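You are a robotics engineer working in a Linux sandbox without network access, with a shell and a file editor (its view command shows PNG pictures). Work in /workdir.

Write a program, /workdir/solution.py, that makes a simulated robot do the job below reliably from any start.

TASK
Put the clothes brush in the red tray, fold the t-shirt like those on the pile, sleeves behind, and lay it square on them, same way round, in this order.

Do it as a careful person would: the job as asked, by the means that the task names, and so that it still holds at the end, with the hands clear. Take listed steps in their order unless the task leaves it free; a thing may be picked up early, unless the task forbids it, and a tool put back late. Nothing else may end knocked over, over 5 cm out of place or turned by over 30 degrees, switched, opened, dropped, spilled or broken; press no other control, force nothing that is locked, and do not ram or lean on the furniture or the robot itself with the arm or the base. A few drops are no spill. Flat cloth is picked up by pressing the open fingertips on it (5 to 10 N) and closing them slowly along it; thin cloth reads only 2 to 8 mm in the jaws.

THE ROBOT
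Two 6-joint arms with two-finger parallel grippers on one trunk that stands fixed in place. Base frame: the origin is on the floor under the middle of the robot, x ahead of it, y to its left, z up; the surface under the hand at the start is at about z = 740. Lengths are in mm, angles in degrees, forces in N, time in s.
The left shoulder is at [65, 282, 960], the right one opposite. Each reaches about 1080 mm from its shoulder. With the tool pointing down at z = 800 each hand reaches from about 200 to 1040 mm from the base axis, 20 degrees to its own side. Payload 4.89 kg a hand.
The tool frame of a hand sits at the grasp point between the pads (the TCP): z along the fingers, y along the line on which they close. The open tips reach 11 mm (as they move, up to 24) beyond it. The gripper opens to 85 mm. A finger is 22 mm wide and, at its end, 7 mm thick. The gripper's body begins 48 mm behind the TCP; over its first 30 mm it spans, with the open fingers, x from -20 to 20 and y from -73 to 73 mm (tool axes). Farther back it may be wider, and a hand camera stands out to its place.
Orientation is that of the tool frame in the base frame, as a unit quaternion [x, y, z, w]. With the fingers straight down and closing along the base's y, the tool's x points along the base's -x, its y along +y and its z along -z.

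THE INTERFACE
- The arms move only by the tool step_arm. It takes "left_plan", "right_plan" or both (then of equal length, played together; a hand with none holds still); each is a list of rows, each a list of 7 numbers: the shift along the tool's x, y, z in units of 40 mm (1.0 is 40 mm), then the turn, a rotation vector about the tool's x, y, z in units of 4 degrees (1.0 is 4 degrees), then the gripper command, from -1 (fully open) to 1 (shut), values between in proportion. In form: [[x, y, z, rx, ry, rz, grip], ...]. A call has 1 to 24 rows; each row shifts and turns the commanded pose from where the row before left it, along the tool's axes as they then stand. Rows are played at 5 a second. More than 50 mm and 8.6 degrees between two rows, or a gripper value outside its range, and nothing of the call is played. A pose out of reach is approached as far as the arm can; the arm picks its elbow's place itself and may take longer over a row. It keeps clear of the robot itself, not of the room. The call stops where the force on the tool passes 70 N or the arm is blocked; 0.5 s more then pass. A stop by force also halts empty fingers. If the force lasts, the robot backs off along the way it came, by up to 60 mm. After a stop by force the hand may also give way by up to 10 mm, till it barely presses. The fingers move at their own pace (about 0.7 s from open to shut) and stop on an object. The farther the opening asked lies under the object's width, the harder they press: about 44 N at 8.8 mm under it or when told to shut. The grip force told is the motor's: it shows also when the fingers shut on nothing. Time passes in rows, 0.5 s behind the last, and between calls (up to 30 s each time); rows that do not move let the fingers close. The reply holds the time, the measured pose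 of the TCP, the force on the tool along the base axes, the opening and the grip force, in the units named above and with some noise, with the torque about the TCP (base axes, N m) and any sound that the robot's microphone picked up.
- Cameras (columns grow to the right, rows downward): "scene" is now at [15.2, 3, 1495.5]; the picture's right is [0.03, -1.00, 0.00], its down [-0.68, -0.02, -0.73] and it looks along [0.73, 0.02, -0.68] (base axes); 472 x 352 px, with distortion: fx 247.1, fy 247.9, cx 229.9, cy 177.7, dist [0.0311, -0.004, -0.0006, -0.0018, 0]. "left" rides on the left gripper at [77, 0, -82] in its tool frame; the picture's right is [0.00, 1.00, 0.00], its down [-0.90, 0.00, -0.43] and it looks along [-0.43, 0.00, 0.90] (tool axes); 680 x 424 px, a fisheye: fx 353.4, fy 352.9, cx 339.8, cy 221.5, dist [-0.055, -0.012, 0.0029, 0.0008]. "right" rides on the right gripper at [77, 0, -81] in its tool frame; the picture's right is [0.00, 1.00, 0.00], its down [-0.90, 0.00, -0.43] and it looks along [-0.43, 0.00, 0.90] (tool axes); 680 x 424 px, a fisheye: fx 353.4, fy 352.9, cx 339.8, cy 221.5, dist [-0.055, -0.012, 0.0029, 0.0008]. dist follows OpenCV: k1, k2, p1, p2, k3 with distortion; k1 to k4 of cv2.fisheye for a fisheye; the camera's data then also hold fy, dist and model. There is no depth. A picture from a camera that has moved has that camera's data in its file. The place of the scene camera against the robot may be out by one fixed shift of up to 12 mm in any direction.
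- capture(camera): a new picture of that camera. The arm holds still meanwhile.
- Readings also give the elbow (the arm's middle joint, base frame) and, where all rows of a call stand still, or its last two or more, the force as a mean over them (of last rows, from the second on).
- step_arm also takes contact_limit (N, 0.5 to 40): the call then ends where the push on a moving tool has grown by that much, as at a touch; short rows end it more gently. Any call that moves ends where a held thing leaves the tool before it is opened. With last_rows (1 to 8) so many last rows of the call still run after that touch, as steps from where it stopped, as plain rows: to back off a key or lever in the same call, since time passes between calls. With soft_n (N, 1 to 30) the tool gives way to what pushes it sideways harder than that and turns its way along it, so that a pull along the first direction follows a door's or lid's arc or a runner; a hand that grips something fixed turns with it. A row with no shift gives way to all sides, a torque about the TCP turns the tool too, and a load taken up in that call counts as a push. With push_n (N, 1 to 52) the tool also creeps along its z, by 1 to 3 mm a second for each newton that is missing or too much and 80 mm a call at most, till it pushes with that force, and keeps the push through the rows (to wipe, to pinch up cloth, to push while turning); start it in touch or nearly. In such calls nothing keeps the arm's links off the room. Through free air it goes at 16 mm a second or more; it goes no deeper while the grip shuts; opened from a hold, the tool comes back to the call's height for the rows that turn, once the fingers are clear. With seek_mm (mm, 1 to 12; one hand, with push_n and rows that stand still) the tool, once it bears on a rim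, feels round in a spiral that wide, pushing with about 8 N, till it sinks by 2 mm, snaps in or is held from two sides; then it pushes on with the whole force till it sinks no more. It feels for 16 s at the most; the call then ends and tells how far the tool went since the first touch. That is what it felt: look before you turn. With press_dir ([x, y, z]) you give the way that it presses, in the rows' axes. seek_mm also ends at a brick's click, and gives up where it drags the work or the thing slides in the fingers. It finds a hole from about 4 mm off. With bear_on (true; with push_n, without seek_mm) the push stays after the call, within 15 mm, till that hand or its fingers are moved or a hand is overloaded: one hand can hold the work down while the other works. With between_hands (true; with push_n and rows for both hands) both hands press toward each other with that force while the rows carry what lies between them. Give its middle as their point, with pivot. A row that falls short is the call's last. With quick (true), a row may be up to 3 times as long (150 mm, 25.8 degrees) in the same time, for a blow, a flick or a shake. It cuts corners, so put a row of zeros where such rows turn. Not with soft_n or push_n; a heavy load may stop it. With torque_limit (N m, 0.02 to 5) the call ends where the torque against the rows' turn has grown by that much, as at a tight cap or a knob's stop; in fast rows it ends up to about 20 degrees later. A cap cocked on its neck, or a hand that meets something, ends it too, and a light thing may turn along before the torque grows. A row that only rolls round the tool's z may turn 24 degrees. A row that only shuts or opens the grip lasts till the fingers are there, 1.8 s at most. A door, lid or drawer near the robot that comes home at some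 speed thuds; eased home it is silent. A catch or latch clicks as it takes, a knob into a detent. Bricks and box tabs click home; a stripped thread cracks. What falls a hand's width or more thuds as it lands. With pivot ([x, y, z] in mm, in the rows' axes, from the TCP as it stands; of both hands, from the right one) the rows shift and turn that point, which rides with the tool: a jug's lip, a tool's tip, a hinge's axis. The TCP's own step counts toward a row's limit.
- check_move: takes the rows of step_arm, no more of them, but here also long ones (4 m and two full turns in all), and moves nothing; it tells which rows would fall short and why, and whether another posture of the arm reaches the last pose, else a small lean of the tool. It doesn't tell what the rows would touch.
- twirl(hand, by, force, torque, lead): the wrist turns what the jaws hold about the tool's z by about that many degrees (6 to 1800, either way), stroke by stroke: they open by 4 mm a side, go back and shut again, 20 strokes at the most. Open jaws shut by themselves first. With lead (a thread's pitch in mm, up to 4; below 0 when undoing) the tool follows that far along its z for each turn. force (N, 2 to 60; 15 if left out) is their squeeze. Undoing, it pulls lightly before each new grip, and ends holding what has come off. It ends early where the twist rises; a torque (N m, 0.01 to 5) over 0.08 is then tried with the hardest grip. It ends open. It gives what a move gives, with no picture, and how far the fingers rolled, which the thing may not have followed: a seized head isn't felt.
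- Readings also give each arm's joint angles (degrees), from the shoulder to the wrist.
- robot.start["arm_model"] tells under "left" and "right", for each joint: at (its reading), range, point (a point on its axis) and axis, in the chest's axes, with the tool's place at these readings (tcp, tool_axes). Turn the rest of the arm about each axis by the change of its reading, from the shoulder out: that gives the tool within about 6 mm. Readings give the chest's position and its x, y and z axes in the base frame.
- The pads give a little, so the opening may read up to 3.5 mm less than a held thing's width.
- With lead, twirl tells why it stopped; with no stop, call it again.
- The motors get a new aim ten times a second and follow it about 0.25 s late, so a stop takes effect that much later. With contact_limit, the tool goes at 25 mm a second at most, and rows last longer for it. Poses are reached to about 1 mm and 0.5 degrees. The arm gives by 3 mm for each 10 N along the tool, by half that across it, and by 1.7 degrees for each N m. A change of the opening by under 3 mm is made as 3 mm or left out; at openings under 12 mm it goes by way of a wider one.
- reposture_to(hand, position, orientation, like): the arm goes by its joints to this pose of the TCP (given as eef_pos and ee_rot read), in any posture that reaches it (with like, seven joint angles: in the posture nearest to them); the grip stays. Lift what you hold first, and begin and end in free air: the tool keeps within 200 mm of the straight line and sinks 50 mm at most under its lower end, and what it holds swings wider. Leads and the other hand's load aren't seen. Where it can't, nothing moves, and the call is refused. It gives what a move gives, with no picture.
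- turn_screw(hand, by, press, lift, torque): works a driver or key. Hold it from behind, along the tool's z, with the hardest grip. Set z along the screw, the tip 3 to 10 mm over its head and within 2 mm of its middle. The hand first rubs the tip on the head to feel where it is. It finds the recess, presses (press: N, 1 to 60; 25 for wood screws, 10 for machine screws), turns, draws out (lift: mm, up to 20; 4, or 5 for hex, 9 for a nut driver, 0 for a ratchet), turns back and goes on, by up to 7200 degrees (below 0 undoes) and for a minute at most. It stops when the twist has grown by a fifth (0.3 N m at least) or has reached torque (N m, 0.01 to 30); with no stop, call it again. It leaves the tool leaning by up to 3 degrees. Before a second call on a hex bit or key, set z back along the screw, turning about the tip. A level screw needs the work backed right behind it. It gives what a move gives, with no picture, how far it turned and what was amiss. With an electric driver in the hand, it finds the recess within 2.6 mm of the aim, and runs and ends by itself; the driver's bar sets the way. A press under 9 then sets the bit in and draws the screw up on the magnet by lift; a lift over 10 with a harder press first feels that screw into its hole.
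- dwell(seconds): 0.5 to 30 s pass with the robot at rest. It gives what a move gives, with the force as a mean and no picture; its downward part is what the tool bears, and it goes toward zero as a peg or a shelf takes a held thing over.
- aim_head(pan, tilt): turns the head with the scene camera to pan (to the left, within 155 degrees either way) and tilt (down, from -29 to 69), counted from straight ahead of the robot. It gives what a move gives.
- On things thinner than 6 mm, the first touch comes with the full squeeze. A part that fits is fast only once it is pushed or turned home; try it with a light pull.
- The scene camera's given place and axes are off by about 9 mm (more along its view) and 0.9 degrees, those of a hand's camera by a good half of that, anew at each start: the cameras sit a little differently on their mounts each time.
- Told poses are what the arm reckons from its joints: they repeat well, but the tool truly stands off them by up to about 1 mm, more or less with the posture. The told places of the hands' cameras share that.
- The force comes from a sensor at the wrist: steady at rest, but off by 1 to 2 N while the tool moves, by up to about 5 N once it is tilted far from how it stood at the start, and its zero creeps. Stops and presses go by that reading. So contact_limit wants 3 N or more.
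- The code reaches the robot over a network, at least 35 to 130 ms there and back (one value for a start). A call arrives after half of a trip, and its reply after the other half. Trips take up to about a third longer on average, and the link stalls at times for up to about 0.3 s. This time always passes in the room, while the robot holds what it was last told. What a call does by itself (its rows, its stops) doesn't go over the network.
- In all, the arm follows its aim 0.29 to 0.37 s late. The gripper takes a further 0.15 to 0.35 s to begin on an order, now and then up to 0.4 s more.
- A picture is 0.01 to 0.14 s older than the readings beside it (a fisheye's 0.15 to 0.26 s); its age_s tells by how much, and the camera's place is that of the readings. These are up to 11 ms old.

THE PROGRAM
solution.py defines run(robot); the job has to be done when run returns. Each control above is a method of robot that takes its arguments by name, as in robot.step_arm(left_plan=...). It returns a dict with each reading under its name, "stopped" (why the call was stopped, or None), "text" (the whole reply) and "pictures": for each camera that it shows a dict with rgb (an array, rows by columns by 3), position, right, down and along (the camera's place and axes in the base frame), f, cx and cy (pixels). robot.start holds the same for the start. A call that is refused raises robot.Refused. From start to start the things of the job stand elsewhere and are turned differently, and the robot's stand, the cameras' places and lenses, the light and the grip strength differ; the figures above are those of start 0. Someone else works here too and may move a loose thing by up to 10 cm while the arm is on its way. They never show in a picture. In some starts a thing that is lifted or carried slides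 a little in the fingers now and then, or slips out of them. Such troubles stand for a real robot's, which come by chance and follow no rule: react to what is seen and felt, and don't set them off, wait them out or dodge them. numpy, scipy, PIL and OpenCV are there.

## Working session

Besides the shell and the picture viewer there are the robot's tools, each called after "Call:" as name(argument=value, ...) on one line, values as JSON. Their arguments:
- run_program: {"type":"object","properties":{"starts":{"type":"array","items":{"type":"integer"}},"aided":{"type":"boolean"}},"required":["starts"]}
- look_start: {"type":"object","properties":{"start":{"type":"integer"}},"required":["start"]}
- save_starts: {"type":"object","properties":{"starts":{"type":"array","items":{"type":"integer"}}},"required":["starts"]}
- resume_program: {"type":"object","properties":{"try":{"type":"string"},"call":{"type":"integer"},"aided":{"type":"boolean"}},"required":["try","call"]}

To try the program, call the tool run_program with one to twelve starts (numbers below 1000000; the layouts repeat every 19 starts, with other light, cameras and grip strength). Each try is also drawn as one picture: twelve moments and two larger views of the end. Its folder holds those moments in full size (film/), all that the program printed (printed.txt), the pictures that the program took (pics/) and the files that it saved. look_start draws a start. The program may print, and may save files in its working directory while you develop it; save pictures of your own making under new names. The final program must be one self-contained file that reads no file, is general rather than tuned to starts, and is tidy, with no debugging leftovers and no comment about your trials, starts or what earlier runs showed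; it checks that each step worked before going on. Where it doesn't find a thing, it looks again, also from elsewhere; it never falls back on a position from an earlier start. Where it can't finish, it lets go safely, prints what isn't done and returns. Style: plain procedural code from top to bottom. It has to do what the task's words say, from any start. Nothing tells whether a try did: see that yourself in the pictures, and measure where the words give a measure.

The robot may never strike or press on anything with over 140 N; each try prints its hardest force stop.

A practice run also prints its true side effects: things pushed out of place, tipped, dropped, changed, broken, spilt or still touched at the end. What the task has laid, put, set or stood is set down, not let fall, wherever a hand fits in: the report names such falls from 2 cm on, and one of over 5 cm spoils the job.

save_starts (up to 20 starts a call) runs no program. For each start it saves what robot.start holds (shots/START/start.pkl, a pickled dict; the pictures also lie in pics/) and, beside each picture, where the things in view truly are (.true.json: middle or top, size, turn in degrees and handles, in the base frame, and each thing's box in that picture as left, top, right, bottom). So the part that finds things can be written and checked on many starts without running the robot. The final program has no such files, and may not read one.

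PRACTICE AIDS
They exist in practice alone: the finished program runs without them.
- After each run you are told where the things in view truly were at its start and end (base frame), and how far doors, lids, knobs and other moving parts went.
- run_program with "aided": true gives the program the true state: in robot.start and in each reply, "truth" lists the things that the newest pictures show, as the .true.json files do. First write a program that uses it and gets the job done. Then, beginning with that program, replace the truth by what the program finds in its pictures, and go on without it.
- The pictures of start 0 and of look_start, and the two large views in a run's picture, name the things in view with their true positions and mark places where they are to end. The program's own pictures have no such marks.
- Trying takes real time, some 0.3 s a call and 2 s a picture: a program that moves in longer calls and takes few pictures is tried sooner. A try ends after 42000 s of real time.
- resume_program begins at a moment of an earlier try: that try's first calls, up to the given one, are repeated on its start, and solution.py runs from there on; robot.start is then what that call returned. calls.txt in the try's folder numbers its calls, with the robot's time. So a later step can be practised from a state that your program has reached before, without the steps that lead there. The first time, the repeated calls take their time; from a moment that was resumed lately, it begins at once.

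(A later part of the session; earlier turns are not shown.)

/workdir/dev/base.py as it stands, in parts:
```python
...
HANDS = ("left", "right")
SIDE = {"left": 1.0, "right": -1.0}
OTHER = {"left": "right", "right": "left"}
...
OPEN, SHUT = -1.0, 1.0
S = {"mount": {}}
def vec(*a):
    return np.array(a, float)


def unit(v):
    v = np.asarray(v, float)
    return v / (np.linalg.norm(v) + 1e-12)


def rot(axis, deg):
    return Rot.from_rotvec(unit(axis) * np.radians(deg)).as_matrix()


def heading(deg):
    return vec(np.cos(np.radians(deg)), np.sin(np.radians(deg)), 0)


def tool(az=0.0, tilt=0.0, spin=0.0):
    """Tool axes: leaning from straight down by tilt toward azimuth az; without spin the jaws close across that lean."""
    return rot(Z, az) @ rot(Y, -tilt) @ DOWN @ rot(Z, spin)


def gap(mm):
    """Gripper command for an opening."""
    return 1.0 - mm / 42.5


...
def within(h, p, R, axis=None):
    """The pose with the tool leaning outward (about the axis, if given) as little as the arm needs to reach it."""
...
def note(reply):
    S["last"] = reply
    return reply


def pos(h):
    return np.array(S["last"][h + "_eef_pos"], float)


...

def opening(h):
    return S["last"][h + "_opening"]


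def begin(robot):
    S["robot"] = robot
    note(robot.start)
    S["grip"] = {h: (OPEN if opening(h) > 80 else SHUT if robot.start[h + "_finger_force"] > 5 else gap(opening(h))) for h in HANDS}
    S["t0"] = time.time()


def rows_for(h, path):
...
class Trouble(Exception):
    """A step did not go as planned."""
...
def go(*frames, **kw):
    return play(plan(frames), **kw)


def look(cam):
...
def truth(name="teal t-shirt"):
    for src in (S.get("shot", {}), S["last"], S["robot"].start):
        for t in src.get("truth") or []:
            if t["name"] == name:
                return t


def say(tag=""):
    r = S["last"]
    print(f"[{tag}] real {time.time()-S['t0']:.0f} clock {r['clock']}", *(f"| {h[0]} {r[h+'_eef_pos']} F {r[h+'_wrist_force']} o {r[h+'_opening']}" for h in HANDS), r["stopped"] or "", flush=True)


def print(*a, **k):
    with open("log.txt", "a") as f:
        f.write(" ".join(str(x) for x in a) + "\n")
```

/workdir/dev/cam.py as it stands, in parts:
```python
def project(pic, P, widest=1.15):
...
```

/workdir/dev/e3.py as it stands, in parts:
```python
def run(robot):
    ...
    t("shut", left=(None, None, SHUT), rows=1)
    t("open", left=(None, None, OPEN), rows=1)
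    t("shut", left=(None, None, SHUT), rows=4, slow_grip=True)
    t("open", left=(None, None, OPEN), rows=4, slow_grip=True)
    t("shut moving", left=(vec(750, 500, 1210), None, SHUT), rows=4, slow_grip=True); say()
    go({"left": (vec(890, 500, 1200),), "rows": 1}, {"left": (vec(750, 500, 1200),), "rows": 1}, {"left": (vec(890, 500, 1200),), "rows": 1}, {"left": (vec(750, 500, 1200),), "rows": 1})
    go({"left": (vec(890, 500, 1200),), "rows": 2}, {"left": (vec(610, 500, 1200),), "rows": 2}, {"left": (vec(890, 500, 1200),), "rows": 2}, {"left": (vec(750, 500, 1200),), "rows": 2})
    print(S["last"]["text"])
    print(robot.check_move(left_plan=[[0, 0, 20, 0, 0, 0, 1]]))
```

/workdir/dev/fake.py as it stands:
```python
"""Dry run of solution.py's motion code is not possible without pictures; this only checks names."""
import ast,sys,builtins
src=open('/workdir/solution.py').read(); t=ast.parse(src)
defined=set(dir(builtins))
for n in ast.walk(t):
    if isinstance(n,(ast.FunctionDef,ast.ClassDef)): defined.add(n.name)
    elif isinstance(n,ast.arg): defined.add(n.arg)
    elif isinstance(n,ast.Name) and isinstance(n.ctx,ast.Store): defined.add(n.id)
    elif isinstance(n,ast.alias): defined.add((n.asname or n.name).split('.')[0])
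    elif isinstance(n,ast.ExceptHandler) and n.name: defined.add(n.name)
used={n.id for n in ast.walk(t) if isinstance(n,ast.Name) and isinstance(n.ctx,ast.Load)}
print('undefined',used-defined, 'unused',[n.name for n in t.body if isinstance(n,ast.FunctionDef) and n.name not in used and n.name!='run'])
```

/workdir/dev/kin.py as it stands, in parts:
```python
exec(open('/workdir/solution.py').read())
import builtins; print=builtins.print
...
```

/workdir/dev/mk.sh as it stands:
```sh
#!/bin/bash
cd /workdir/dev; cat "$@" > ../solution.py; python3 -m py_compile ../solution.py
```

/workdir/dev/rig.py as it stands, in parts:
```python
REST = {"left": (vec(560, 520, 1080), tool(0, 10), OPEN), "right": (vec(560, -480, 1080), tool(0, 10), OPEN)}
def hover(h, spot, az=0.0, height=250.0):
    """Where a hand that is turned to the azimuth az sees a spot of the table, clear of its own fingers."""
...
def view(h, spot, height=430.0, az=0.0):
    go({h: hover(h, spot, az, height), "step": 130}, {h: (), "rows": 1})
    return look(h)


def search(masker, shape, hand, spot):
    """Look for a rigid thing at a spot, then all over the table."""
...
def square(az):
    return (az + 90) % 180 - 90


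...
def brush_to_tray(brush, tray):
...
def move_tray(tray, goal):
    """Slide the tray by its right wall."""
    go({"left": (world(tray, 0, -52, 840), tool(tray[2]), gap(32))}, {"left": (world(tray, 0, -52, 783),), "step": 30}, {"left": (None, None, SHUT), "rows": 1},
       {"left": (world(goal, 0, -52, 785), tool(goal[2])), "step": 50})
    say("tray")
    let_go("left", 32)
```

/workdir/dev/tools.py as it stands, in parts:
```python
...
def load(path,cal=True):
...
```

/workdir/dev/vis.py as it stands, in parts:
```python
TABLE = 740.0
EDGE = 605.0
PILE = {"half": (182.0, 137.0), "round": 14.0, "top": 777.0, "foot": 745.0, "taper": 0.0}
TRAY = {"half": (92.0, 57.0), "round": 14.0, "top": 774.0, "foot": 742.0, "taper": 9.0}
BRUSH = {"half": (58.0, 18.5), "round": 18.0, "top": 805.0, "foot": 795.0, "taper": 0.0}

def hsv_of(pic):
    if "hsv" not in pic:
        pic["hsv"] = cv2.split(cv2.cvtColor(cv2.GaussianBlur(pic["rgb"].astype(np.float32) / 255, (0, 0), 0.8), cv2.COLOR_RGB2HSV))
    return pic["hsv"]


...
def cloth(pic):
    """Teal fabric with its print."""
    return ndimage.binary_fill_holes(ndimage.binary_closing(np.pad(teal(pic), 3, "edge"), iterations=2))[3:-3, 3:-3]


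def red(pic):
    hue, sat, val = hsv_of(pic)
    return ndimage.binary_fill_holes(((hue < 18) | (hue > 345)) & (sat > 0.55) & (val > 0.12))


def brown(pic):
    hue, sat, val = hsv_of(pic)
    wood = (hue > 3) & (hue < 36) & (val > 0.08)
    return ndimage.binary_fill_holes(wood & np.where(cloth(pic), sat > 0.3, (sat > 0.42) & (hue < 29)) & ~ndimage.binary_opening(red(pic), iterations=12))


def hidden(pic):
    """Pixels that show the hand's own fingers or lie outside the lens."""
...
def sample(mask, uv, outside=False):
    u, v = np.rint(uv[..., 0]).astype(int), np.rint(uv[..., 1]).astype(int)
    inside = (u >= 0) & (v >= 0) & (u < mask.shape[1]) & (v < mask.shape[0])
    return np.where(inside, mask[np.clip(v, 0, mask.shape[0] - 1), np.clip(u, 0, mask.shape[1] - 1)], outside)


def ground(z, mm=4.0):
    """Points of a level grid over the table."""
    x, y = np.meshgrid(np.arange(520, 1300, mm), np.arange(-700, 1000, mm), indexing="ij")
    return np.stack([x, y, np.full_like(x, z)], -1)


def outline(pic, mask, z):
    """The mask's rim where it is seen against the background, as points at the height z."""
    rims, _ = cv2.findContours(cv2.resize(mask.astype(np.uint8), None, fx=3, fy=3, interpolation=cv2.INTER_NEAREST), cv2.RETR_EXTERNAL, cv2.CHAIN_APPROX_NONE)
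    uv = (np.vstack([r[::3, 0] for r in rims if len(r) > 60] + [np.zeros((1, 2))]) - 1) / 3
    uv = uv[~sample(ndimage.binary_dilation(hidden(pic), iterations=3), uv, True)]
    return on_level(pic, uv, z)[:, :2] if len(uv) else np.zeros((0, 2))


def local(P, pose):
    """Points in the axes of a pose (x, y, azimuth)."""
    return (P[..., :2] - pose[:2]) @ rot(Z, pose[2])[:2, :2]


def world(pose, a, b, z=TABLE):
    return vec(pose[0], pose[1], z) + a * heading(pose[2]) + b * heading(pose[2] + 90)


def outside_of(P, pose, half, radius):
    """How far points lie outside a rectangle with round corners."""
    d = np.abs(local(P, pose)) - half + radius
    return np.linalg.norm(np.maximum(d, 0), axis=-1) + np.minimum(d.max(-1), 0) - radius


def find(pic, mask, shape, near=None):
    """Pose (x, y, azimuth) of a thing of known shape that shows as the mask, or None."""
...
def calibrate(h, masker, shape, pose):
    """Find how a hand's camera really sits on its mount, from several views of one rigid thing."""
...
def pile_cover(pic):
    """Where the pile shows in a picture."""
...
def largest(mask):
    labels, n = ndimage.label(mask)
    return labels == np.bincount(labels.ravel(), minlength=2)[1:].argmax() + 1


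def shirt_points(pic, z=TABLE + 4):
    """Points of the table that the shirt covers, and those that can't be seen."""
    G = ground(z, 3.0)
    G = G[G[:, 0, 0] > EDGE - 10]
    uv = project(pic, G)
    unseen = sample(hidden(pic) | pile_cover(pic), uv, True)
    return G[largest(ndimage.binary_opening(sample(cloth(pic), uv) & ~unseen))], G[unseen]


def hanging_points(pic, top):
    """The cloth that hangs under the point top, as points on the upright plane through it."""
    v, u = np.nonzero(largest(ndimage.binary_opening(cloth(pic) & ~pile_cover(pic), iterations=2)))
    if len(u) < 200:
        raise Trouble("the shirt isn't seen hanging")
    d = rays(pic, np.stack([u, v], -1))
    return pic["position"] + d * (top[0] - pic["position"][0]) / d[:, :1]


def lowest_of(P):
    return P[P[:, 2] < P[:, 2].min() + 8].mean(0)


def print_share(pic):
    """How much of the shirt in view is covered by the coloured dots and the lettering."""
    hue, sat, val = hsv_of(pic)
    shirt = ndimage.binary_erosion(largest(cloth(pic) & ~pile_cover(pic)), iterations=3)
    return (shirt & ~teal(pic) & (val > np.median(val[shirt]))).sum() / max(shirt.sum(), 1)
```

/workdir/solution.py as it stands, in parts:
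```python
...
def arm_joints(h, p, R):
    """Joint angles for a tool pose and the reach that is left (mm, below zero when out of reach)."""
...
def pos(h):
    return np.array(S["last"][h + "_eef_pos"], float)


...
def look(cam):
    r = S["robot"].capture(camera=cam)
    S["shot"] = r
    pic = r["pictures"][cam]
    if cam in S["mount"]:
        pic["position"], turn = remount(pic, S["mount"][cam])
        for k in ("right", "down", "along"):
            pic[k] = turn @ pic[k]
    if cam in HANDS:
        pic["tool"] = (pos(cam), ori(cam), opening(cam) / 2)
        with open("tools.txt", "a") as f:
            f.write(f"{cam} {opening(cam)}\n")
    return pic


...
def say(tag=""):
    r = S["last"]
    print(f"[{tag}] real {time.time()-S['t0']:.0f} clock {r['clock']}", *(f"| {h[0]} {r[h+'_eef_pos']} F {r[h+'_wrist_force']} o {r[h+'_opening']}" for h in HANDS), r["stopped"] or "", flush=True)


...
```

```bash
cd /workdir/dev; python3 - <<'E'
s=open('vis.py').read()
s=s.replace("np.arange(520, 1300, mm)","np.arange(440, 1300, mm)")
old=s[s.index("def shirt_points("):s.index("def hanging_points(")]
new='''def shirt_map(pic, z=TABLE + 4):
    """A grid over the table, the part of it that the shirt covers, and the part that can't be seen."""
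    G = ground(z, GRID)
    G = G[G[:, 0, 0] > EDGE - 20]
    uv = project(pic, G)
    unseen = sample(hidden(pic) | pile_cover(pic), uv, True)
    return G, largest(ndimage.binary_opening(sample(cloth(pic), uv) & ~unseen)), unseen


def nearest(P, p):
    return P[np.argmin(np.linalg.norm(P - p, axis=1))]


def farthest(P, way):
    """The tip of the points that lies farthest along a way."""
    reach = P @ way
    return nearest(P, P[reach > reach.max() - 4].mean(0))


def well_inside(G, shirt, p, margin):
    """The point nearest to p that lies this far inside the shirt's outline."""
    inner = ndimage.distance_transform_edt(shirt) * GRID > margin
    if not inner.any():
        raise Trouble("too little of the shirt is seen")
    q = nearest(G[inner], p)
    return p if np.linalg.norm(q - p) < GRID else q


def edge_along(P, origin, way):
    """Where a line from the origin along a way leaves the points."""
    on_line = P[np.linalg.norm(np.cross(P - origin, way), axis=1) < 2 * GRID]
    if not len(on_line):
        raise Trouble("the shirt's edge isn't seen")
    return origin + way * np.max((on_line - origin) @ way)


def print_pose(pic, z, where):
    """Pose of the row of five dots on the chest: their middle and the way to the collar. where tells the points to search."""
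    hue, sat, val = hsv_of(pic)
    G = ground(z, 2.0)
    uv = project(pic, G)
    chest = sample(cloth(pic) & ~hidden(pic) & (sat > 0.3), uv) & where(G)
    hues = sample(hue, uv, 0.0)
    places, dots = [], []
    for place, (low, high) in zip((2, 1, 0, -1, -2), DOT_HUES):
        dot = largest(ndimage.binary_opening(chest & ((hues - low) % 360 < (high - low) % 360), iterations=2))
        if 250 < 4 * dot.sum() < 1400:
            places.append(place)
            dots.append(G[dot].mean(0))
    if len(dots) < 3:
        return None
    left, middle = np.polyfit(places, dots, 1)
    error = np.linalg.norm(np.outer(places, left) + middle - dots, axis=1).max()
    print("  dots", places, middle.round(), "pitch", np.linalg.norm(left).round(1), "error", error.round(1))
    if not 21 < np.linalg.norm(left) < 33 or error > 11:
        return None
    return vec(*middle[:2], azimuth(left) - 90)


'''
s=s.replace(old,new)
s=s.replace('EDGE = 605.0\n','EDGE = 605.0\nGRID = 3.0\nDOT_HUES = ((300, 355), (5, 36), (38, 75), (100, 160), (208, 250))\n')
open('vis.py','w').write(s)
s=open('base.py').read()
s=s.replace('''def tool(az''','''def azimuth(v):
    return np.degrees(np.arctan2(v[1], v[0]))


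def wrap(deg):
    return (deg + 180) % 360 - 180


def tool(az''')
s=s.replace('''        if kw:
            return r
        if r["stopped"] or miss > 25:''','''        if kw and "left the tool" not in (r["stopped"] or ""):
            return r
        if r["stopped"] or miss > 25:''')
s=s.replace('''def opening(h):''','''def span():
    return np.linalg.norm(pos("left") - pos("right"))


def opening(h):''')
open('base.py','w').write(s)
E
cat > unf.py <<'E'


def tr(tag):
    t = truth()
    if t:
        f = lambda k: np.round(t[k]).astype(int).tolist()
        print("  truth", tag, "H1 H2 S1 S2", f("own_corners"), "neck", f("neck"), "open", t["lies_open"], "top", t["top_z"], "corners", f("corners"))


def carry(h, x, y, z, az=None):
    """A pose for a hand that holds cloth; unless an azimuth is given, the pinched ridge points at the other hand."""
    return within(h, vec(x, y, z), tool(-90 * SIDE[h] if az is None else az))


def stretch(width, x, y, z, step=100, az=None):
    return {**{h: carry(h, x, y + 0.5 * width * SIDE[h], z, az) for h in HANDS}, "step": step}


def tighten(most):
    """Move the hands apart till the cloth between them pulls, and ease it again."""
    way = unit(pos("left") - pos("right"))
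    before = span()
    go({**{h: (pos(h) + 0.5 * most * SIDE[h] * way,) for h in HANDS}, "step": 5}, contact_limit=3)
    print("  tightened", round(before), "to", round(span()))
    say("taut")
    return span() - 10


def holds(h):
    return S["grip"][h] == SHUT and opening(h) > 0.6


def pinch(spots, width=50.0, level=TABLE, force=7.0):
    """Press the fingertips on the cloth and close them along it. spots: hand -> (point, azimuth of the ridge)."""
    poses = {}
    for h, (p, az) in spots.items():
        p = vec(p[0], p[1], level + 8)
        R = within(h, p + 50 * Z, tool(az), heading(az + 90))[1]
        poses[h] = (p - 21 * R[:, 2] + 11 * np.hypot(R[0, 2], R[1, 2]) * Z, R)
    print("  pinch", {h: (p.round(), round(az)) for h, (p, az) in spots.items()})
    go({h: (p + 50 * Z, R, gap(width)) for h, (p, R) in poses.items()}, {**poses, "step": 30})
    grips = [gap(width)] * 3 + list(np.linspace(gap(width), SHUT, 4)[1:])
    note(S["robot"].step_arm(**{h + "_plan": [[0, 0, 0, 0, 0, 0, float(g)] for g in grips] for h in spots}, push_n=force))
    S["grip"].update({h: SHUT for h in spots})
    say("pinched")
    return all(holds(h) for h in spots)


def drop_frames(h):
    """Frames in which a hand lets go of the cloth and rises clear of it."""
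    p = pos(h)
    return [{h: (vec(p[0], p[1], max(p[2] - 50, min(p[2], TABLE + 60))), None, OPEN), "rows": 3}, {h: (p + 100 * Z - 60 * X,)}]


def take_tip(h, az):
    """Pinch the tip of the shirt that points away from the azimuth az. The hand already hovers near it."""
    for attempt in range(4):
        G, shirt, unseen = shirt_map(look(h))
        tr("tip")
        P = G[shirt]
        if len(P) < 150:
            go({h: hover(h, pos(h), az, 430)})
            continue
        tip = farthest(P, -heading(az))
        if np.linalg.norm(G[unseen] - tip, axis=1).min() < 12 and attempt < 2:
            go({h: hover(h, tip - 50 * heading(az), az, 300)})
            continue
        inward = unit(P[np.linalg.norm(P - tip, axis=1) < 60].mean(0) - tip)
        if pinch({h: (tip + 24 * inward, az + np.clip(wrap(azimuth(inward) - az), -40, 40))}):
            return
        go({h: (pos(h) + 30 * Z, None, gap(40))}, {h: hover(h, tip, az)})
    raise Trouble("the shirt's tip can't be pinched")


def lay_tail(h):
    """Hang the shirt from hand h, draw it out over the table, and pinch its far end with the other hand."""
    k, s = OTHER[h], SIDE[h]
    top = vec(720, 70 - 70 * s, 1570)
    p = pos(h)
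    frames = [{h: carry(h, 0.5 * (p[0] + top[0]), 0.7 * p[1] + 0.3 * top[1], 1150), "step": 120}, {h: carry(h, *top), k: REST[k], "step": 130}]
    if holds(k):
        q = pos(k)
        frames = [{h: (p + 40 * Z,), k: (q - 60 * Z + 40 * unit(p - q), None, OPEN), "rows": 3}, {**frames[0], k: (q + 120 * Z - 60 * X,)}, frames[1]]
    go(*frames)
    pic = look("scene")
    tr("hang")
    low = lowest_of(hanging_points(pic, top + 20 * X))
    length = np.clip(top[2] - low[2], 700 if S.get("reach", 0) > 600 else 300, 780)
    print("  hang", low.round(), round(length))
    end = vec(760, top[1] + s * (length + 40), 890)
    go({h: carry(h, 740, top[1] + 15 * s, TABLE + length + 15), "step": 130}, {h: carry(h, 755, top[1] + s * (0.6 * length), TABLE + 0.6 * length), "step": 100},
       {h: carry(h, *end), k: hover(k, vec(750, top[1] + 50 * s, 0), 90 * s), "step": 100})
    take_tip(k, 90 * s)
    S["reach"] = span()


def first_hold():
    go({"left": hover("left", vec(850, 100, 0), -90, 330), "step": 130})
    take_tip("left", -90)


def take_diagonal():
    """Pass the shirt's lowest tip from hand to hand till one holds a corner of the hem and the other the far sleeve."""
    h = "left"
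    for turn in range(8):
        lay_tail(h)
        width = span()
        print("SPAN", round(width))
        h = OTHER[h]
        if width < 685:
            continue
        go(stretch(width - 40, 720, 0.3 * (pos("left") + pos("right"))[1], 1000), stretch(width, 690, 60, 1300), {"left": (), "rows": 1})
        say("diagonal")
        pic = look("scene")
        tr("diagonal")
        low = lowest_of(hanging_points(pic, vec(700, 0, 0)))
        print("  low", low.round(), "print", print_share(pic))
        drop, off = 1300 - low[2], low[1] - 60
        if 400 < drop < 550 and 30 < abs(off) < 230:
            S["hem"] = "left" if off > 0 else "right"
            return
    raise Trouble("the shirt doesn't open out")


def take_sleeves():
    """Lay the shirt down from the diagonal hold, move the hand at the hem to the free sleeve, and hang the shirt up."""
    h, width = S["hem"], span()
    y, az = 190 - 50 * SIDE[h], -30 * SIDE[h]
    go(stretch(width, 680, y, TABLE + 500), stretch(width - 10, 990, y, 880, 80))
    go(*drop_frames(h), {h: hover(h, vec(710, y + 100 * SIDE[h], 0), az), "step": 130})
    take_tip(h, az)
    width = span()
    go(stretch(width - 20, 820, 150, 1000), stretch(width - 10, 680, 150, 1340))
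    S["width"] = tighten(130)
    pic = look("scene")
    tr("sleeves")
    P = hanging_points(pic, vec(690, 0, 0))
    print("  print", print_share(pic), "low", lowest_of(P).round(), "wide", np.ptp(P[P[:, 2] < P[:, 2].min() + 150, 1]).round())
    S["way"] = 1 if print_share(pic) > 0.004 else -1


def take_hem():
    """Lay the hem on the table face up; pinch it on the left fold line and at its right corner."""
    way, width = S["way"], S["width"]
    start, end = (640, 960) if way > 0 else (960, 660)
    go(stretch(width, start, 150, TABLE + 560), stretch(width, start, 150, TABLE + 540), stretch(width, end, 150, TABLE + 250, 60), stretch(width - 20, end + 10 * way, 150, TABLE + 90, 70))
    spots = {h: vec(700 if way > 0 else 880, 150 + 200 * SIDE[h], 0) for h in HANDS}
    go({**{h: (None, None, OPEN) for h in HANDS}, "rows": 3}, {h: (pos(h) + 120 * Z,) for h in HANDS}, {h: hover(h, spots[h], 0, 330) for h in HANDS}, {"left": (), "rows": 1})
    maps = {h: shirt_map(look(h))[:2] for h in HANDS}
    tr("hem")
    corner = {h: farthest(G[shirt], -way * X + 0.6 * SIDE[h] * Y) for h, (G, shirt) in maps.items()}
    along = unit(corner["right"] - corner["left"])
    inward = way * np.cross(Z, along)
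    print("  hem", corner, np.linalg.norm(corner["right"] - corner["left"]).round())
    G, shirt = maps["left"]
    on_line = edge_along(G[shirt], corner["left"] + 0.2 * (corner["right"] - corner["left"]), -inward) + 28 * inward
    at_corner = well_inside(*maps["right"], corner["right"] - 28 * along + 26 * inward, 15)
    if not pinch({"left": (on_line, square(azimuth(inward))), "right": (at_corner, azimuth(-along))}):
        raise Trouble("the hem isn't in the hands")


def take_shoulder():
    """Hang the shirt by its hem, lay its collar end on the table face up, and pinch the shoulder on the left fold line."""
    way, width = S["way"], span() - 28
    start, end, y = (890, 520, 200) if way > 0 else (640, 1000, 280)

    def hem_at(x, z, step=100):
        return {"left": carry("left", x, y, z, 0), "right": carry("right", x, y - 0.985 * width, z + 0.17 * width), "step": step}

    go(hem_at(800, 1060), hem_at(start, TABLE + 630), {"left": (), "rows": 3})
    look("scene"); tr("upside down")
    go(hem_at(start, TABLE + 605), hem_at(end, TABLE + 270, 60))
    go(*drop_frames("right"), {"right": hover("right", vec(790 if way > 0 else 740, y - 110, 0), 0, 300), "step": 130}, {"right": (), "rows": 1})
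    pic = look("right")
    tr("collar")
    chest = print_pose(pic, TABLE + 4, lambda G: outside_of(G, S["pile"], (200, 155), 10) > 0)
    if chest is None:
        raise Trouble("the print isn't seen")
    G, shirt, unseen = shirt_map(pic)
    up = heading(chest[2])
    shoulder = edge_along(G[shirt], world(chest, 0, way * 141, TABLE + 4), up)
    print("  chest", chest.round(), "shoulder", local(shoulder, chest).round())
    if not pinch({"right": (shoulder - 24 * up, square(azimuth(shoulder - pos("left"))))}):
        raise Trouble("the shoulder isn't in the hand")
E
cat > fold.py <<'E'


WIDTH, LENGTH = 282.0, 366.0
STRIP_X, SHOULDER_Y = 772.0, 5.0


def fold_sides():
    """From the hold along one fold line, lay the far side down on its face and turn back over it."""
    way = S["way"]
    az = -90 if way > 0 else 90
    turn = STRIP_X - way * WIDTH / 2

    def line_at(x, height, width, step=100):
        return stretch(width, x, SHOULDER_Y + width / 2, TABLE + height, step, az)

    p, q = pos("left"), pos("right")
    go({"left": carry("left", 0.6 * p[0] + 0.4 * 760, 400, 1120, az / 2), "right": carry("right", 0.6 * q[0] + 0.4 * 760, 120, 1050, az / 2)}, line_at(760, 540, 490))
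    width = tighten(110)
    look("scene"); tr("line")
    go(line_at(turn + way * 260, 520, width, 50), line_at(turn + way * 260, 500, width, 10), line_at(turn + way * 82, 372, width, 40), line_at(turn - way * 8, WIDTH, width, 30))
    look("scene")
    go(line_at(turn + way * (WIDTH - 18), 28, width, 35))
    go({**line_at(turn + way * (WIDTH - 4), 30, width), **{h: (pos(h) + 14 * way * X, None, gap(40)) for h in HANDS}, "rows": 3},
       {**{h: (pos(h) + 20 * way * X + 70 * Z,) for h in HANDS}, "step": 35})


def measure_strip():
    go({"left": hover("left", vec(STRIP_X - 40, 300, 0), 0, 430), "right": REST["right"], "step": 130}, {"left": (), "rows": 1})
    pic = look("left")
    tr("strip")
    G, shirt, unseen = shirt_map(pic, TABLE + 7)
    P = G[shirt]
    ys = np.arange(P[:, 1].min() + 70, P[:, 1].max() - 40, GRID)
    ends = np.array([(row.min(), row.max()) for row in (P[np.abs(P[:, 1] - y) < GRID, 0] for y in ys)])
    slope, middle = np.polyfit(ys, ends.mean(1), 1)
    up = unit(vec(-slope, -1, 0))
    top = edge_along(P, vec(middle + slope * ys[0], ys[0], TABLE + 7), up)
    pose = vec(*top[:2], azimuth(up))
    tips = local(P, pose)[:, 0].max()
    S["strip"] = vec(*world(pose, tips, 0)[:2], pose[2])
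    Q = local(P, S["strip"])
    S["edges"] = np.percentile(Q[np.abs(Q[:, 0] + LENGTH) < 20, 1], (0, 100))
    chest = print_pose(pic, TABLE + 9, lambda G: outside_of(G, S["pile"], (200, 155), 10) > 0)
    print("  strip", S["strip"].round(1), "length", np.ptp(Q[:, 0]).round(), "widths", np.ptp(ends, axis=1)[::20].round(), "edges", S["edges"].round(),
          "chest", None if chest is None else (local(chest, S["strip"]).round(), wrap(chest[2] - pose[2]).round()))


def see_pile():
    pic = view("right", S["pile"][:2] - (70, 0))
    pose = find(pic, cloth(pic), PILE, S["pile"])
    print("  pile", pose, [(t["centre"], square(t["yaw"] + 90)) for t in S["shot"].get("truth") or [] if t["name"] == "folded teal t-shirt"])
    if pose is None:
        raise Trouble("the pile isn't seen")
    S["pile"] = pose
    return pose


def fetch_pile():
    """Press the open fingertips on the pile and slide it to where both hands reach all of it."""
    S["home"] = pose = see_pile()
    corners = np.array([world(vec(712, 0, pose[2]), a, 143) for a in np.linspace(-186, 186, 20)])
    goal = vec(712, S["strip"][1] - 22 - corners[corners[:, 0] > 610, 1].max())
    for attempt in range(3):
        shift = vec(*(goal - pose[:2]), 0)
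        if np.linalg.norm(shift) < 16:
            return
        p = world(pose, 15, 0, 0)
        R = within("right", p + 860 * Z, tool(pose[2]), heading(pose[2] + 90))[1]
        go({"right": (p + 860 * Z, R, OPEN)}, {"right": (p + 797 * Z,), "step": 32})
        go({"right": (), "rows": 4}, {"right": (pos("right") + shift + 8 * unit(shift),), "step": 16}, push_n=14, press_dir=list(-R[2]))
        say("dragged")
        note(S["robot"].step_arm(right_plan=rows_for("right", [(pos("right") + 30 * Z, R, OPEN)])))
        pose = see_pile()


def across(centre, az, half, z, lean=0.0, step=100):
    """Both hands at the ends of the cross fold; the collar lies toward the azimuth az."""
    side = heading(az + 90)
    return {**{h: (vec(*centre[:2], z) + SIDE[h] * half * side, rot(side, -lean) @ tool(az + 90)) for h in HANDS}, "step": step}


def lay_on_pile():
    """Lift the strip by its cross fold and lay it on the pile, collar end first, with the hem under it."""
    strip, pile, top = S["strip"], S["pile"], 779.0
    right, left = S["edges"]
    spots = {"left": world(strip, -LENGTH - 3, left - 17), "right": world(strip, -LENGTH - 3, right + 17)}
    go({"right": (vec(640, 100, 980), tool(0), gap(50)), "left": (vec(880, 400, 980), tool(0), gap(50))})
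    if not pinch({h: (spots[h], strip[2] + 90) for h in HANDS}):
        raise Trouble("the cross fold isn't in the hands")
    half, middle = span() / 2, (pos("left") + pos("right")) / 2
    high = top + LENGTH + 25
    start, end = world(pile, 200, 0), world(pile, -172, 0)
    go(across(middle, strip[2], half, 800, 0, 30), across(middle - 200 * Y, strip[2], half, 1030, 0, 60), across(vec(760, 60), -75, half, high, 0, 60),
       across(vec(780, -40), -45, half, high, 0, 60), across(0.5 * (start[:2] + (780, -40)), 0.5 * pile[2] - 20, half, high, 0, 60), across(start, pile[2], half, high, 30, 45), {"left": (), "rows": 3})
    look("scene"); tr("package")
    go(across(start, pile[2], half, top + LENGTH + 2, 30, 15), across(0.5 * (start + end), pile[2], half, top + 0.5 * LENGTH + 10, 35, 35), across(end, pile[2], half, top + 32, 50, 35))
    say("laid")
    back = -heading(pile[2])
    go({**{h: (pos(h) + 5 * Z, None, gap(28)) for h in HANDS}, "rows": 3}, {**{h: (pos(h) + 45 * back + 25 * Z,) for h in HANDS}, "step": 15},
       {h: (pos(h) + 50 * back + 120 * Z,) for h in HANDS}, {"left": REST["left"], "step": 130})


def check_stack():
    pile = S["pile"]
    pic = view("right", pile[:2] - (70, 0))
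    tr("stack")
    chest = print_pose(pic, 790, lambda G: outside_of(G, pile, (200, 155), 10) < 0)
    print("  stack", pile.round(1), "chest", None if chest is None else (local(chest, pile).round(), wrap(chest[2] - pile[2]).round()))
    view("right", pile[:2] + (60, 0), 300)


def return_pile():
    """Push the pile back to its place with the tips of the open fingers, along its own axes."""
    for attempt in range(3):
        pose = S["pile"]
        a, b = local(S["home"], pose)
        if np.hypot(a, b) < 18:
            return
        for way, half, length in ((pose[2] - 90, 143, -b), (pose[2], 186, a)):
            if length > 10:
                d, R = heading(way), tool(way, 22)
                p = vec(*pose[:2], 757) - half * d - 11 * R[:, 2] - 10 * d
                go({"right": (p - 35 * d + 110 * Z, R, OPEN)}, {"right": (p - 35 * d,), "step": 40}, {"right": (p + length * d,), "step": 20},
                   {"right": (p + (length - 30) * d,), "step": 30}, {"right": (p + (length - 40) * d + 110 * Z,)})
                pose = pose + vec(*(length * d)[:2], 0)
        S["pile"] = pose
        see_pile()
    tr("home")


def return_tray():
    go({"right": REST["right"], "step": 130})
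    tray = search(red, TRAY, "left", vec(740, 880))
    move_tray(tray, S["tray"])
    go({"left": REST["left"]})
    look("scene"); tr("end")
E
cat > e8.py <<'E'


def survey():
    S["pile"] = search(cloth, PILE, "right", (850, -370))
    brush = search(brown, BRUSH, "right", S["pile"])
    calibrate("right", brown, BRUSH, brush)
    pic = look("right")
    brush, S["pile"] = find(pic, brown(pic), BRUSH, brush), find(pic, cloth(pic), PILE, S["pile"])
    tray = search(red, TRAY, "left", (800, 430))
    calibrate("left", red, TRAY, tray)
    pic = look("left")
    S["tray"] = tray = find(pic, red(pic), TRAY, tray)
    print("found", S["pile"], brush, tray)
    brush_to_tray(brush, tray)
    move_tray(tray, vec(740, 880, 10))


def run(robot):
    import pickle, glob, traceback
    np.set_printoptions(suppress=True, linewidth=200)
    begin(robot)
    steps = [survey, first_hold, take_diagonal, take_sleeves, take_hem, take_shoulder, fold_sides, measure_strip, fetch_pile, lay_on_pile, check_stack, return_pile, return_tray]
    key = lambda: np.array([S["last"]["clock"], *pos("left"), *pos("right")])
    first = 0
    if robot.start["clock"] > 1:
        saved = min((pickle.load(open(f, "rb")) for f in glob.glob("/workdir/dev/state/*.pkl")), key=lambda d: np.abs(d["key"] - key()).sum())
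        print("resumed", saved["step"], (saved["key"] - key()).round(1), saved["run"])
        S.update(saved["S"])
        first = [f.__name__ for f in steps].index(saved["step"])
        for h, m in S["mount"].items():
            print("calibrated", h, m.round(2))
    import os
    try:
        for f in steps[first:]:
            print("STEP", f.__name__, "clock", S["last"]["clock"], "real", round(time.time() - S["t0"]))
            name = os.path.basename(os.getcwd())
            pickle.dump({"key": key(), "step": f.__name__, "run": name, "S": {k: v for k, v in S.items() if k not in ("robot", "last", "shot", "t0")}}, open(f"/workdir/dev/state/{name}_{f.__name__}.pkl", "wb"))
            f()
            if f.__name__ == STOP:
                break
    except Trouble as e:
        say("TROUBLE " + str(e))
        look("scene"); tr("trouble")
    except Exception:
        print(traceback.format_exc())


STOP = ""
E
mkdir -p state; ./mk.sh base.py cam.py vis.py rig.py unf.py fold.py e8.py; python3 fake.py
```

```text
undefined set() unused []
```

```bash
cd /workdir/dev; cat > mock.py <<'E'
"""Kinematic stand-in with painted pictures, to catch coding and reach errors before a slow run."""
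import sys, os, json, pickle, builtins
os.chdir('/tmp'); open('log.txt','w').close()
exec(open('/workdir/solution.py').read())
say0=print
print=builtins.print
np.set_printoptions(suppress=True, linewidth=200)
start=pickle.load(open('/workdir/shots/0/start.pkl','rb'))
SHAPE=np.array([(-620,230),(-270,230),(-240,290),(-102,340),(-50,215),(-20,137),(0,75),(-18,40),(-18,-40),(0,-75),(-20,-137),(-50,-215),(-102,-340),(-240,-290),(-270,-230),(-620,-230)],float)
STRIP=np.array([(-620,141),(-20,141),(0,75),(-18,40),(-18,-40),(0,-75),(-20,-141),(-620,-141)],float)
PILEP=np.array([(-360,137),(-20,137),(0,75),(-18,40),(-18,-40),(0,-75),(-20,-137),(-360,-137)],float)
class Mock:
    class Refused(Exception): pass
    def __init__(s):
        s.start=start; s.P={h:np.array(start[h+'_eef_pos'],float) for h in HANDS}; s.R={h:Rot.from_quat(start[h+'_ee_rot']).as_matrix() for h in HANDS}
        s.o={h:85 for h in HANDS}; s.t=0; s.things=[]; s.scene=None
    def reply(s):
        r={'clock':round(s.t,1),'stopped':None,'text':''}
        for h in HANDS: r.update({h+'_eef_pos':s.P[h].round(1).tolist(),h+'_ee_rot':Rot.from_matrix(s.R[h]).as_quat(),h+'_opening':s.o[h],h+'_wrist_force':[0,0,0]})
        return r
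    def step_arm(s,quick=False,**kw):
        for h in HANDS:
            rows=kw.get(h+'_plan')
            if not rows: continue
            assert len(rows)<=24
            if 'contact_limit' in kw: rows=rows[:len(rows)//2+1]
            for r in rows:
                r=np.array(r); k=3 if quick else 1
                assert np.linalg.norm(r[:3])*40<=50*k+1e-6 and np.linalg.norm(r[3:6])*4<=8.6*k+1e-6,r
                assert not (quick and 'push_n' in kw)
                s.P[h]=s.P[h]+s.R[h]@r[:3]*40; s.R[h]=s.R[h]@Rot.from_rotvec(np.radians(4*r[3:6])).as_matrix()
                s.o[h]=max(4,(1-r[6])*42.5)
                j,m=arm_joints(h,s.P[h],s.R[h])
                if m<0 or abs(j[5])>165 or not 20<j[4]<160 or j[2]>150: print('   !!',h,s.P[h].round(),j.round(),round(m))
            n=len(rows)
        s.t+=0.2*n+0.6
        if 'left_plan' in kw and 'right_plan' in kw: assert len(kw['left_plan'])==len(kw['right_plan'])
        print('   ->',*(f"{h[0]} {s.P[h].round()} tilt {np.degrees(np.arccos(np.clip(-s.R[h][2,2],-1,1))):.0f} j7 {arm_joints(h,s.P[h],s.R[h])[0][5]:.0f}" for h in HANDS),'t',round(s.t))
        return s.reply()
    def capture(s,camera):
        if camera=='scene':
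            pic=json.load(open(s.scene+'.json')); pic={k:np.array(v) if isinstance(v,list) else v for k,v in pic.items()}; pic['rgb']=cv2.imread(s.scene+'.png')[...,::-1].copy()
        else:
            pic=dict(start['pictures'][camera]); R=s.R[camera]
            pic.update(position=s.P[camera]+R@vec(77,0,-82),right=R[:,1],down=R@unit(vec(-.9,0,-.43)),along=R@unit(vec(-.43,0,.9)))
            im=np.full((424,680,3),(190,175,150),np.uint8)
            for shape,pose,z in s.things:
                def poly(Q,c):
                    Q=np.vstack([np.linspace(a,b,12) for a,b in zip(Q,np.roll(Q,-1,0))])
                    uv=project(pic,world(pose,Q[:,:1],Q[:,1:],z),1.55); uv=uv[uv[:,0]>-900]
                    if len(uv)>2: cv2.fillPoly(im,[uv.astype(np.int32)],c)
                poly(shape,(60,150,160))
                t=np.linspace(0,6.28,10)
                for k,c in zip((2,1,0,-1,-2),((230,80,160),(240,130,60),(245,215,60),(60,180,100),(60,110,230))): poly(np.stack([-185+19*np.cos(t),27*k+10*np.sin(t)],1),c)
                poly(np.array([(-220,-70),(-220,70),(-245,70),(-245,-70.)]),(235,235,235))
            pic['rgb']=im
        return {**s.reply(),'pictures':{camera:pic}}
def truth(*a): return None
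for way in (1,-1):
    m=Mock(); begin(m); S['pile']=vec(930,-380,-12 if way>0 else 18); S['mount']={}
    pile=lambda p:(PILEP,vec(*world(p,180,0)[:2],p[2]),777)
    def step(f,things=(),scene='/workdir/runs/010_start7/pics/084_scene'):
        print('STEP',f.__name__); m.things=[pile(S['pile']),*things]; m.scene=scene; f()
    go(stretch(710,690,60,1300)); go({h:(None,None,SHUT) for h in HANDS}); S['hem']='left' if way>0 else 'right'
    step(take_sleeves,[(SHAPE,vec(740,-50,-138) if way>0 else vec(740,420,138),744)])
    S['way']=way; S['width']=600
    step(take_hem,[(SHAPE,vec(1300,150,3) if way>0 else vec(280,150,183),744)])
    step(take_shoulder,[(SHAPE,vec(860,60,5) if way>0 else vec(670,140,175),744)])
    step(fold_sides)
    step(measure_strip,[(STRIP,vec(772,-42,-88),747)])
    real_see=see_pile
    def see_pile():
        global n
        n+=1
        if n==2: S['pile']=vec(715,-235,S['pile'][2])
        if n==3: S['pile']=S['home']+(3,3,0)
        m.things=[pile(S['pile'])]
        return real_see()
    n=0
    step(fetch_pile); step(lay_on_pile); step(check_stack); step(return_pile)
    see_pile=real_see
E
python3 mock.py 2>&1 | grep -v "^   rows\|^\[" | cut -c1-200
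```

```text
   -> l [ 690.  415. 1300.] tilt 0 j7 -102 r [ 690. -295. 1300.] tilt 0 j7 -91 t 2
   -> l [ 690.  415. 1300.] tilt 0 j7 -102 r [ 690. -295. 1300.] tilt 0 j7 -91 t 3
STEP take_sleeves
   -> l [990. 490. 880.] tilt 10 j7 -103 r [ 990. -210.  880.] tilt 14 j7 -86 t 5
   -> l [711. 240. 990.] tilt 0 j7 -26 r [ 990. -210.  880.] tilt 14 j7 -86 t 7
  pinch {'left': (array([615., 259., 744.]), -25)}
   -> l [615. 259. 769.] tilt 0 j7 -22 r [ 990. -210.  880.] tilt 14 j7 -86 t 8
   -> l [615. 259. 769.] tilt 0 j7 -22 r [ 990. -210.  880.] tilt 14 j7 -86 t 10
   -> l [ 680.  450. 1340.] tilt 0 j7 -105 r [ 680. -150. 1340.] tilt 10 j7 -79 t 12
   -> l [ 680.  485. 1340.] tilt 0 j7 -108 r [ 680. -185. 1340.] tilt 10 j7 -82 t 14
  tightened 601 to 671
  print 0.006336228921819111 low [690. 183. 828.] wide 349.0
STEP take_hem
   -> l [970. 440. 830.] tilt 2 j7 -100 r [ 970. -140.  830.] tilt 12 j7 -81 t 18
   -> l [ 683.  350. 1070.] tilt 0 j7 -6 r [ 683.  -50. 1070.] tilt 0 j7 20 t 21
  hem {'left': array([668., 344., 744.]), 'right': array([ 692., -109.,  744.])} 454.0
  pinch {'left': (array([702., 255., 744.]), 3), 'right': (array([716., -80., 744.]), 93)}
   -> l [702. 255. 769.] tilt 0 j7 6 r [716. -80. 769.] tilt 0 j7 -76 t 23
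   -> l [702. 255. 769.] tilt 0 j7 6 r [716. -80. 769.] tilt 0 j7 -76 t 25
STEP take_shoulder
   -> l [ 890.  200. 1370.] tilt 42 j7 7 r [ 890. -102. 1422.] tilt 58 j7 -75 t 27
   -> l [ 520.  200. 1010.] tilt 0 j7 10 r [ 520. -102. 1062.] tilt 0 j7 -69 t 30
   -> l [ 520.  200. 1010.] tilt 0 j7 10 r [ 762.   78. 1040.] tilt 4 j7 26 t 33
  dots [2, 1, 0, -1, -2] [675.  43. 744.] pitch 27.0 error 0.5
  chest [675.  43.   5.] shoulder [164. 141.]
  pinch {'right': (array([803., 196., 744.]), 0)}
   -> l [ 520.  200. 1010.] tilt 0 j7 10 r [796. 196. 771.] tilt 20 j7 34 t 34
   -> l [ 520.  200. 1010.] tilt 0 j7 10 r [796. 196. 771.] tilt 20 j7 34 t 36
STEP fold_sides
   -> l [ 760.  495. 1280.] tilt 4 j7 -107 r [ 760.    5. 1280.] tilt 24 j7 111 t 38
   -> l [ 760.  525. 1280.] tilt 4 j7 -110 r [ 760.  -25. 1280.] tilt 24 j7 109 t 40
  tightened 490 to 550
   -> l [ 623.  545. 1022.] tilt 0 j7 -116 r [ 623.    5. 1022.] tilt 0 j7 116 t 44
   -> l [895. 545. 768.] tilt 0 j7 -108 r [895.   5. 768.] tilt 8 j7 109 t 46
   -> l [915. 545. 838.] tilt 0 j7 -107 r [915.   5. 838.] tilt 12 j7 108 t 48
STEP measure_strip
   -> l [ 693.  300. 1170.] tilt 0 j7 -1 r [ 560. -480. 1080.] tilt 10 j7 -24 t 50
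  dots [2, 1, 0, -1, -2] [764. 143. 749.] pitch 26.9 error 0.5
  strip [771.7 -42.9 -87.9] length 622.0 widths [279. 282. 279. 279. 282. 282. 279. 279. 279.] edges [-141.  141.] chest (array([-186.,   -1.]), np.float64(-0.0))
STEP fetch_pile
   -> l [ 693.  300. 1170.] tilt 0 j7 -1 r [ 820. -380. 1170.] tilt 0 j7 -7 t 51
  pile [ 931.06022852 -381.06599644  -12.06614114] []
   -> l [ 693.  300. 1170.] tilt 0 j7 -1 r [ 946. -384.  797.] tilt 0 j7 6 t 53
   -> l [ 693.  300. 1170.] tilt 0 j7 -1 r [ 720. -230.  797.] tilt 0 j7 17 t 58
   -> l [ 693.  300. 1170.] tilt 0 j7 -1 r [ 720. -230.  827.] tilt 0 j7 17 t 59
   -> l [ 693.  300. 1170.] tilt 0 j7 -1 r [ 606. -235. 1170.] tilt 0 j7 5 t 60
  pile [ 716.29003046 -236.12838695  -12.08932882] []
STEP lay_on_pile
   -> l [880. 400. 980.] tilt 0 j7 -8 r [640. 100. 980.] tilt 0 j7 32 t 62
  pinch {'left': (array([882., 330., 740.]), 2), 'right': (array([634., 321., 740.]), 2)}
   -> l [882. 330. 769.] tilt 0 j7 -1 r [630. 321. 771.] tilt 12 j7 44 t 63
   -> l [882. 330. 769.] tilt 0 j7 -1 r [630. 321. 771.] tilt 12 j7 44 t 65
   -> l [ 938. -155. 1170.] tilt 79 j7 107 r [ 885. -401. 1170.] tilt 30 j7 -86 t 71
   -> l [ 938. -155. 1170.] tilt 79 j7 107 r [ 885. -401. 1170.] tilt 30 j7 -86 t 72
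   -> l [ 847. -135. 1059.] tilt 32 j7 105 r [ 795. -382. 1059.] tilt 32 j7 -85 t 77
   -> l [575. -77. 811.] tilt 50 j7 109 r [ 522. -324.  811.] tilt 50 j7 -82 t 80
   !! right [ 500. -319.  826.] [  1.  39. 152. 239. 100. -81.] 613
   !! right [ 489. -316.  831.] [  2.  38. 153. 240. 101. -81.] 624
   !! right [ 478. -314.  836.] [  3.  37. 155. 240. 101. -80.] 634
   !! right [ 473. -313.  931.] [  3.   6. 155. 210. 101. -80.] 637
   !! right [ 473. -313.  931.] [  3.   6. 155. 210. 101. -80.] 637
   !! right [ 473. -313.  931.] [  3.   6. 155. 210. 101. -80.] 637
   !! right [ 473. -313.  931.] [  3.   6. 155. 210. 101. -80.] 637
   !! right [ 473. -313.  931.] [  3.   6. 155. 210. 101. -80.] 637
   !! right [ 473. -313.  931.] [  3.   6. 155. 210. 101. -80.] 637
   -> l [ 560.  520. 1080.] tilt 10 j7 -29 r [ 473. -313.  931.] tilt 50 j7 -80 t 83
STEP check_stack
   -> l [ 560.  520. 1080.] tilt 10 j7 -29 r [ 607. -236. 1170.] tilt 0 j7 5 t 85
  dots [2, 1, 0, -1, -2] [ 706. -236.  790.] pitch 26.3 error 0.3
  stack [ 716.3 -236.1  -12.1] chest (array([-11.,  -2.]), np.float64(-0.0))
   -> l [ 560.  520. 1080.] tilt 10 j7 -29 r [ 766. -236. 1040.] tilt 0 j7 4 t 86
STEP return_pile
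   -> l [ 560.  520. 1080.] tilt 10 j7 -29 r [ 737. -138.  877.] tilt 22 j7 122 t 91
   -> l [ 560.  520. 1080.] tilt 10 j7 -29 r [ 721. -336.  767.] tilt 22 j7 8 t 96
   -> l [ 560.  520. 1080.] tilt 10 j7 -29 r [ 696. -331.  877.] tilt 22 j7 9 t 98
   -> l [ 560.  520. 1080.] tilt 10 j7 -29 r [ 824. -378. 1170.] tilt 0 j7 -7 t 99
  pile [ 935.15827602 -379.21788299  -12.09101686] []
   -> l [ 690.  415. 1300.] tilt 0 j7 -102 r [ 690. -295. 1300.] tilt 0 j7 -91 t 2
   -> l [ 690.  415. 1300.] tilt 0 j7 -102 r [ 690. -295. 1300.] tilt 0 j7 -91 t 3
STEP take_sleeves
   -> l [990. 590. 880.] tilt 12 j7 -109 r [ 990. -110.  880.] tilt 20 j7 -80 t 5
   -> l [990. 590. 880.] tilt 12 j7 -109 r [711. 140. 990.] tilt 0 j7 2 t 7
  pinch {'right': (array([614., 109., 744.]), 27)}
   -> l [990. 590. 880.] tilt 12 j7 -109 r [614. 109. 769.] tilt 0 j7 6 t 8
   -> l [990. 590. 880.] tilt 12 j7 -109 r [614. 109. 769.] tilt 0 j7 6 t 10
   -> l [ 680.  455. 1340.] tilt 0 j7 -106 r [ 680. -155. 1340.] tilt 10 j7 -79 t 13
   -> l [ 680.  490. 1340.] tilt 0 j7 -109 r [ 680. -190. 1340.] tilt 10 j7 -82 t 15
  tightened 610 to 680
  print 0.006410930110352076 low [690. 183. 828.] wide 348.0
STEP take_hem
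   -> l [650. 440. 830.] tilt 0 j7 -105 r [ 650. -140.  830.] tilt 0 j7 -76 t 18
   -> l [ 863.  350. 1070.] tilt 0 j7 -5 r [ 836.  -62. 1070.] tilt 6 j7 16 t 21
  hem {'left': array([884., 404., 744.]), 'right': array([908., -43., 744.])} 448.0
  pinch {'left': (array([862., 313., 744.]), 3), 'right': (array([881., -16., 744.]), 93)}
   -> l [862. 313. 769.] tilt 0 j7 1 r [881. -18. 770.] tilt 4 j7 -76 t 23
   -> l [862. 313. 769.] tilt 0 j7 1 r [881. -18. 770.] tilt 4 j7 -76 t 25
STEP take_shoulder
   -> l [ 640.  280. 1370.] tilt 2 j7 0 r [ 640.  -19. 1422.] tilt 28 j7 -67 t 28
   -> l [1000.  280. 1010.] tilt 20 j7 0 r [1000.  -19. 1062.] tilt 44 j7 -73 t 30
   -> l [1000.  280. 1010.] tilt 20 j7 0 r [ 708.  152. 1040.] tilt 4 j7 32 t 33
  dots [2, 1, 0, -1, -2] [853. 123. 744.] pitch 27.1 error 0.5
  chest [ 853.  123. -185.] shoulder [ 166. -141.]
  pinch {'right': (array([725., 277., 744.]), 0)}
   -> l [1000.  280. 1010.] tilt 20 j7 0 r [718. 277. 772.] tilt 20 j7 40 t 35
   -> l [1000.  280. 1010.] tilt 20 j7 0 r [718. 277. 772.] tilt 20 j7 40 t 37
STEP fold_sides
   -> l [ 760.  495. 1280.] tilt 4 j7 73 r [ 760.    5. 1280.] tilt 24 j7 -69 t 39
   -> l [ 760.  525. 1280.] tilt 4 j7 70 r [ 760.  -25. 1280.] tilt 24 j7 -71 t 40
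  tightened 490 to 550
   -> l [ 921.  545. 1022.] tilt 4 j7 73 r [ 921.    5. 1022.] tilt 24 j7 -72 t 44
   -> l [649. 545. 768.] tilt 0 j7 65 r [649.   5. 768.] tilt 0 j7 -65 t 47
   -> l [629. 545. 838.] tilt 0 j7 64 r [629.   5. 838.] tilt 0 j7 -64 t 49
STEP measure_strip
   -> l [ 693.  300. 1170.] tilt 0 j7 -1 r [ 560. -480. 1080.] tilt 10 j7 -24 t 51
  dots [2, 1, 0, -1, -2] [764. 143. 749.] pitch 26.9 error 0.6
  strip [771.5 -42.8 -88. ] length 621.0 widths [279. 282. 282. 279. 282. 282. 282. 279. 279.] edges [-141.  141.] chest (array([-186.,   -1.]), np.float64(-0.0))
STEP fetch_pile
   -> l [ 693.  300. 1170.] tilt 0 j7 -1 r [ 820. -380. 1170.] tilt 0 j7 -7 t 52
  pile [ 931.4103034  -380.15496378   17.96738434] []
   -> l [ 693.  300. 1170.] tilt 0 j7 -1 r [ 946. -376.  797.] tilt 0 j7 -24 t 54
   -> l [ 693.  300. 1170.] tilt 0 j7 -1 r [ 719. -250.  797.] tilt 0 j7 -15 t 59
   -> l [ 693.  300. 1170.] tilt 0 j7 -1 r [ 719. -250.  827.] tilt 0 j7 -15 t 60
   -> l [ 693.  300. 1170.] tilt 0 j7 -1 r [ 605. -235. 1170.] tilt 0 j7 5 t 61
  pile [ 716.3015728  -235.2345914    17.91694167] []
   -> l [ 693.  300. 1170.] tilt 0 j7 -1 r [ 731. -231.  797.] tilt 0 j7 -13 t 63
   -> l [ 693.  300. 1170.] tilt 0 j7 -1 r [ 725. -262.  797.] tilt 0 j7 -16 t 65
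   -> l [ 693.  300. 1170.] tilt 0 j7 -1 r [ 725. -262.  827.] tilt 0 j7 -16 t 65
   -> l [ 693.  300. 1170.] tilt 0 j7 -1 r [ 824. -377. 1170.] tilt 0 j7 -7 t 67
  pile [ 935.85288831 -377.3314942    17.9649939 ] []
   -> l [ 693.  300. 1170.] tilt 0 j7 -1 r [ 950. -373.  797.] tilt 0 j7 -24 t 69
   -> l [ 693.  300. 1170.] tilt 0 j7 -1 r [ 719. -250.  797.] tilt 0 j7 -15 t 73
   -> l [ 693.  300. 1170.] tilt 0 j7 -1 r [ 719. -250.  827.] tilt 0 j7 -15 t 74
   -> l [ 693.  300. 1170.] tilt 0 j7 -1 r [ 825. -377. 1170.] tilt 0 j7 -7 t 76
  pile [ 937.17291987 -377.56037678   17.92169223] []
STEP lay_on_pile
   -> l [880. 400. 980.] tilt 0 j7 -8 r [640. 100. 980.] tilt 0 j7 32 t 77
  pinch {'left': (array([882., 330., 740.]), 2), 'right': (array([634., 322., 740.]), 2)}
   -> l [882. 330. 769.] tilt 0 j7 -1 r [630. 321. 771.] tilt 12 j7 44 t 79
   -> l [882. 330. 769.] tilt 0 j7 -1 r [630. 321. 771.] tilt 12 j7 44 t 81
   -> l [ 983. -102. 1158.] tilt 77 j7 122 r [1065. -379. 1170.] tilt 49 j7 -99 t 86
   -> l [ 958. -118. 1143.] tilt 78 j7 134 r [1123. -435. 1162.] tilt 77 j7 -109 t 88
   -> l [ 946. -148. 1089.] tilt 75 j7 135 r [1122. -450. 1103.] tilt 72 j7 -111 t 93
   -> l [ 735. -310.  811.] tilt 63 j7 146 r [ 812. -551.  811.] tilt 50 j7 -126 t 97
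   -> l [ 560.  520. 1080.] tilt 10 j7 -29 r [ 765. -566.  931.] tilt 50 j7 -130 t 100
STEP check_stack
   -> l [ 560.  520. 1080.] tilt 10 j7 -29 r [ 827. -378. 1170.] tilt 0 j7 -7 t 102
  dots [2, 1, 0, -1, -2] [ 927. -380.  790.] pitch 26.2 error 0.6
  stack [ 937.2 -377.6   17.9] chest (array([-11.,   1.]), np.float64(0.0))
   -> l [ 560.  520. 1080.] tilt 10 j7 -29 r [ 943. -380. 1040.] tilt 8 j7 -6 t 104
STEP return_pile
```

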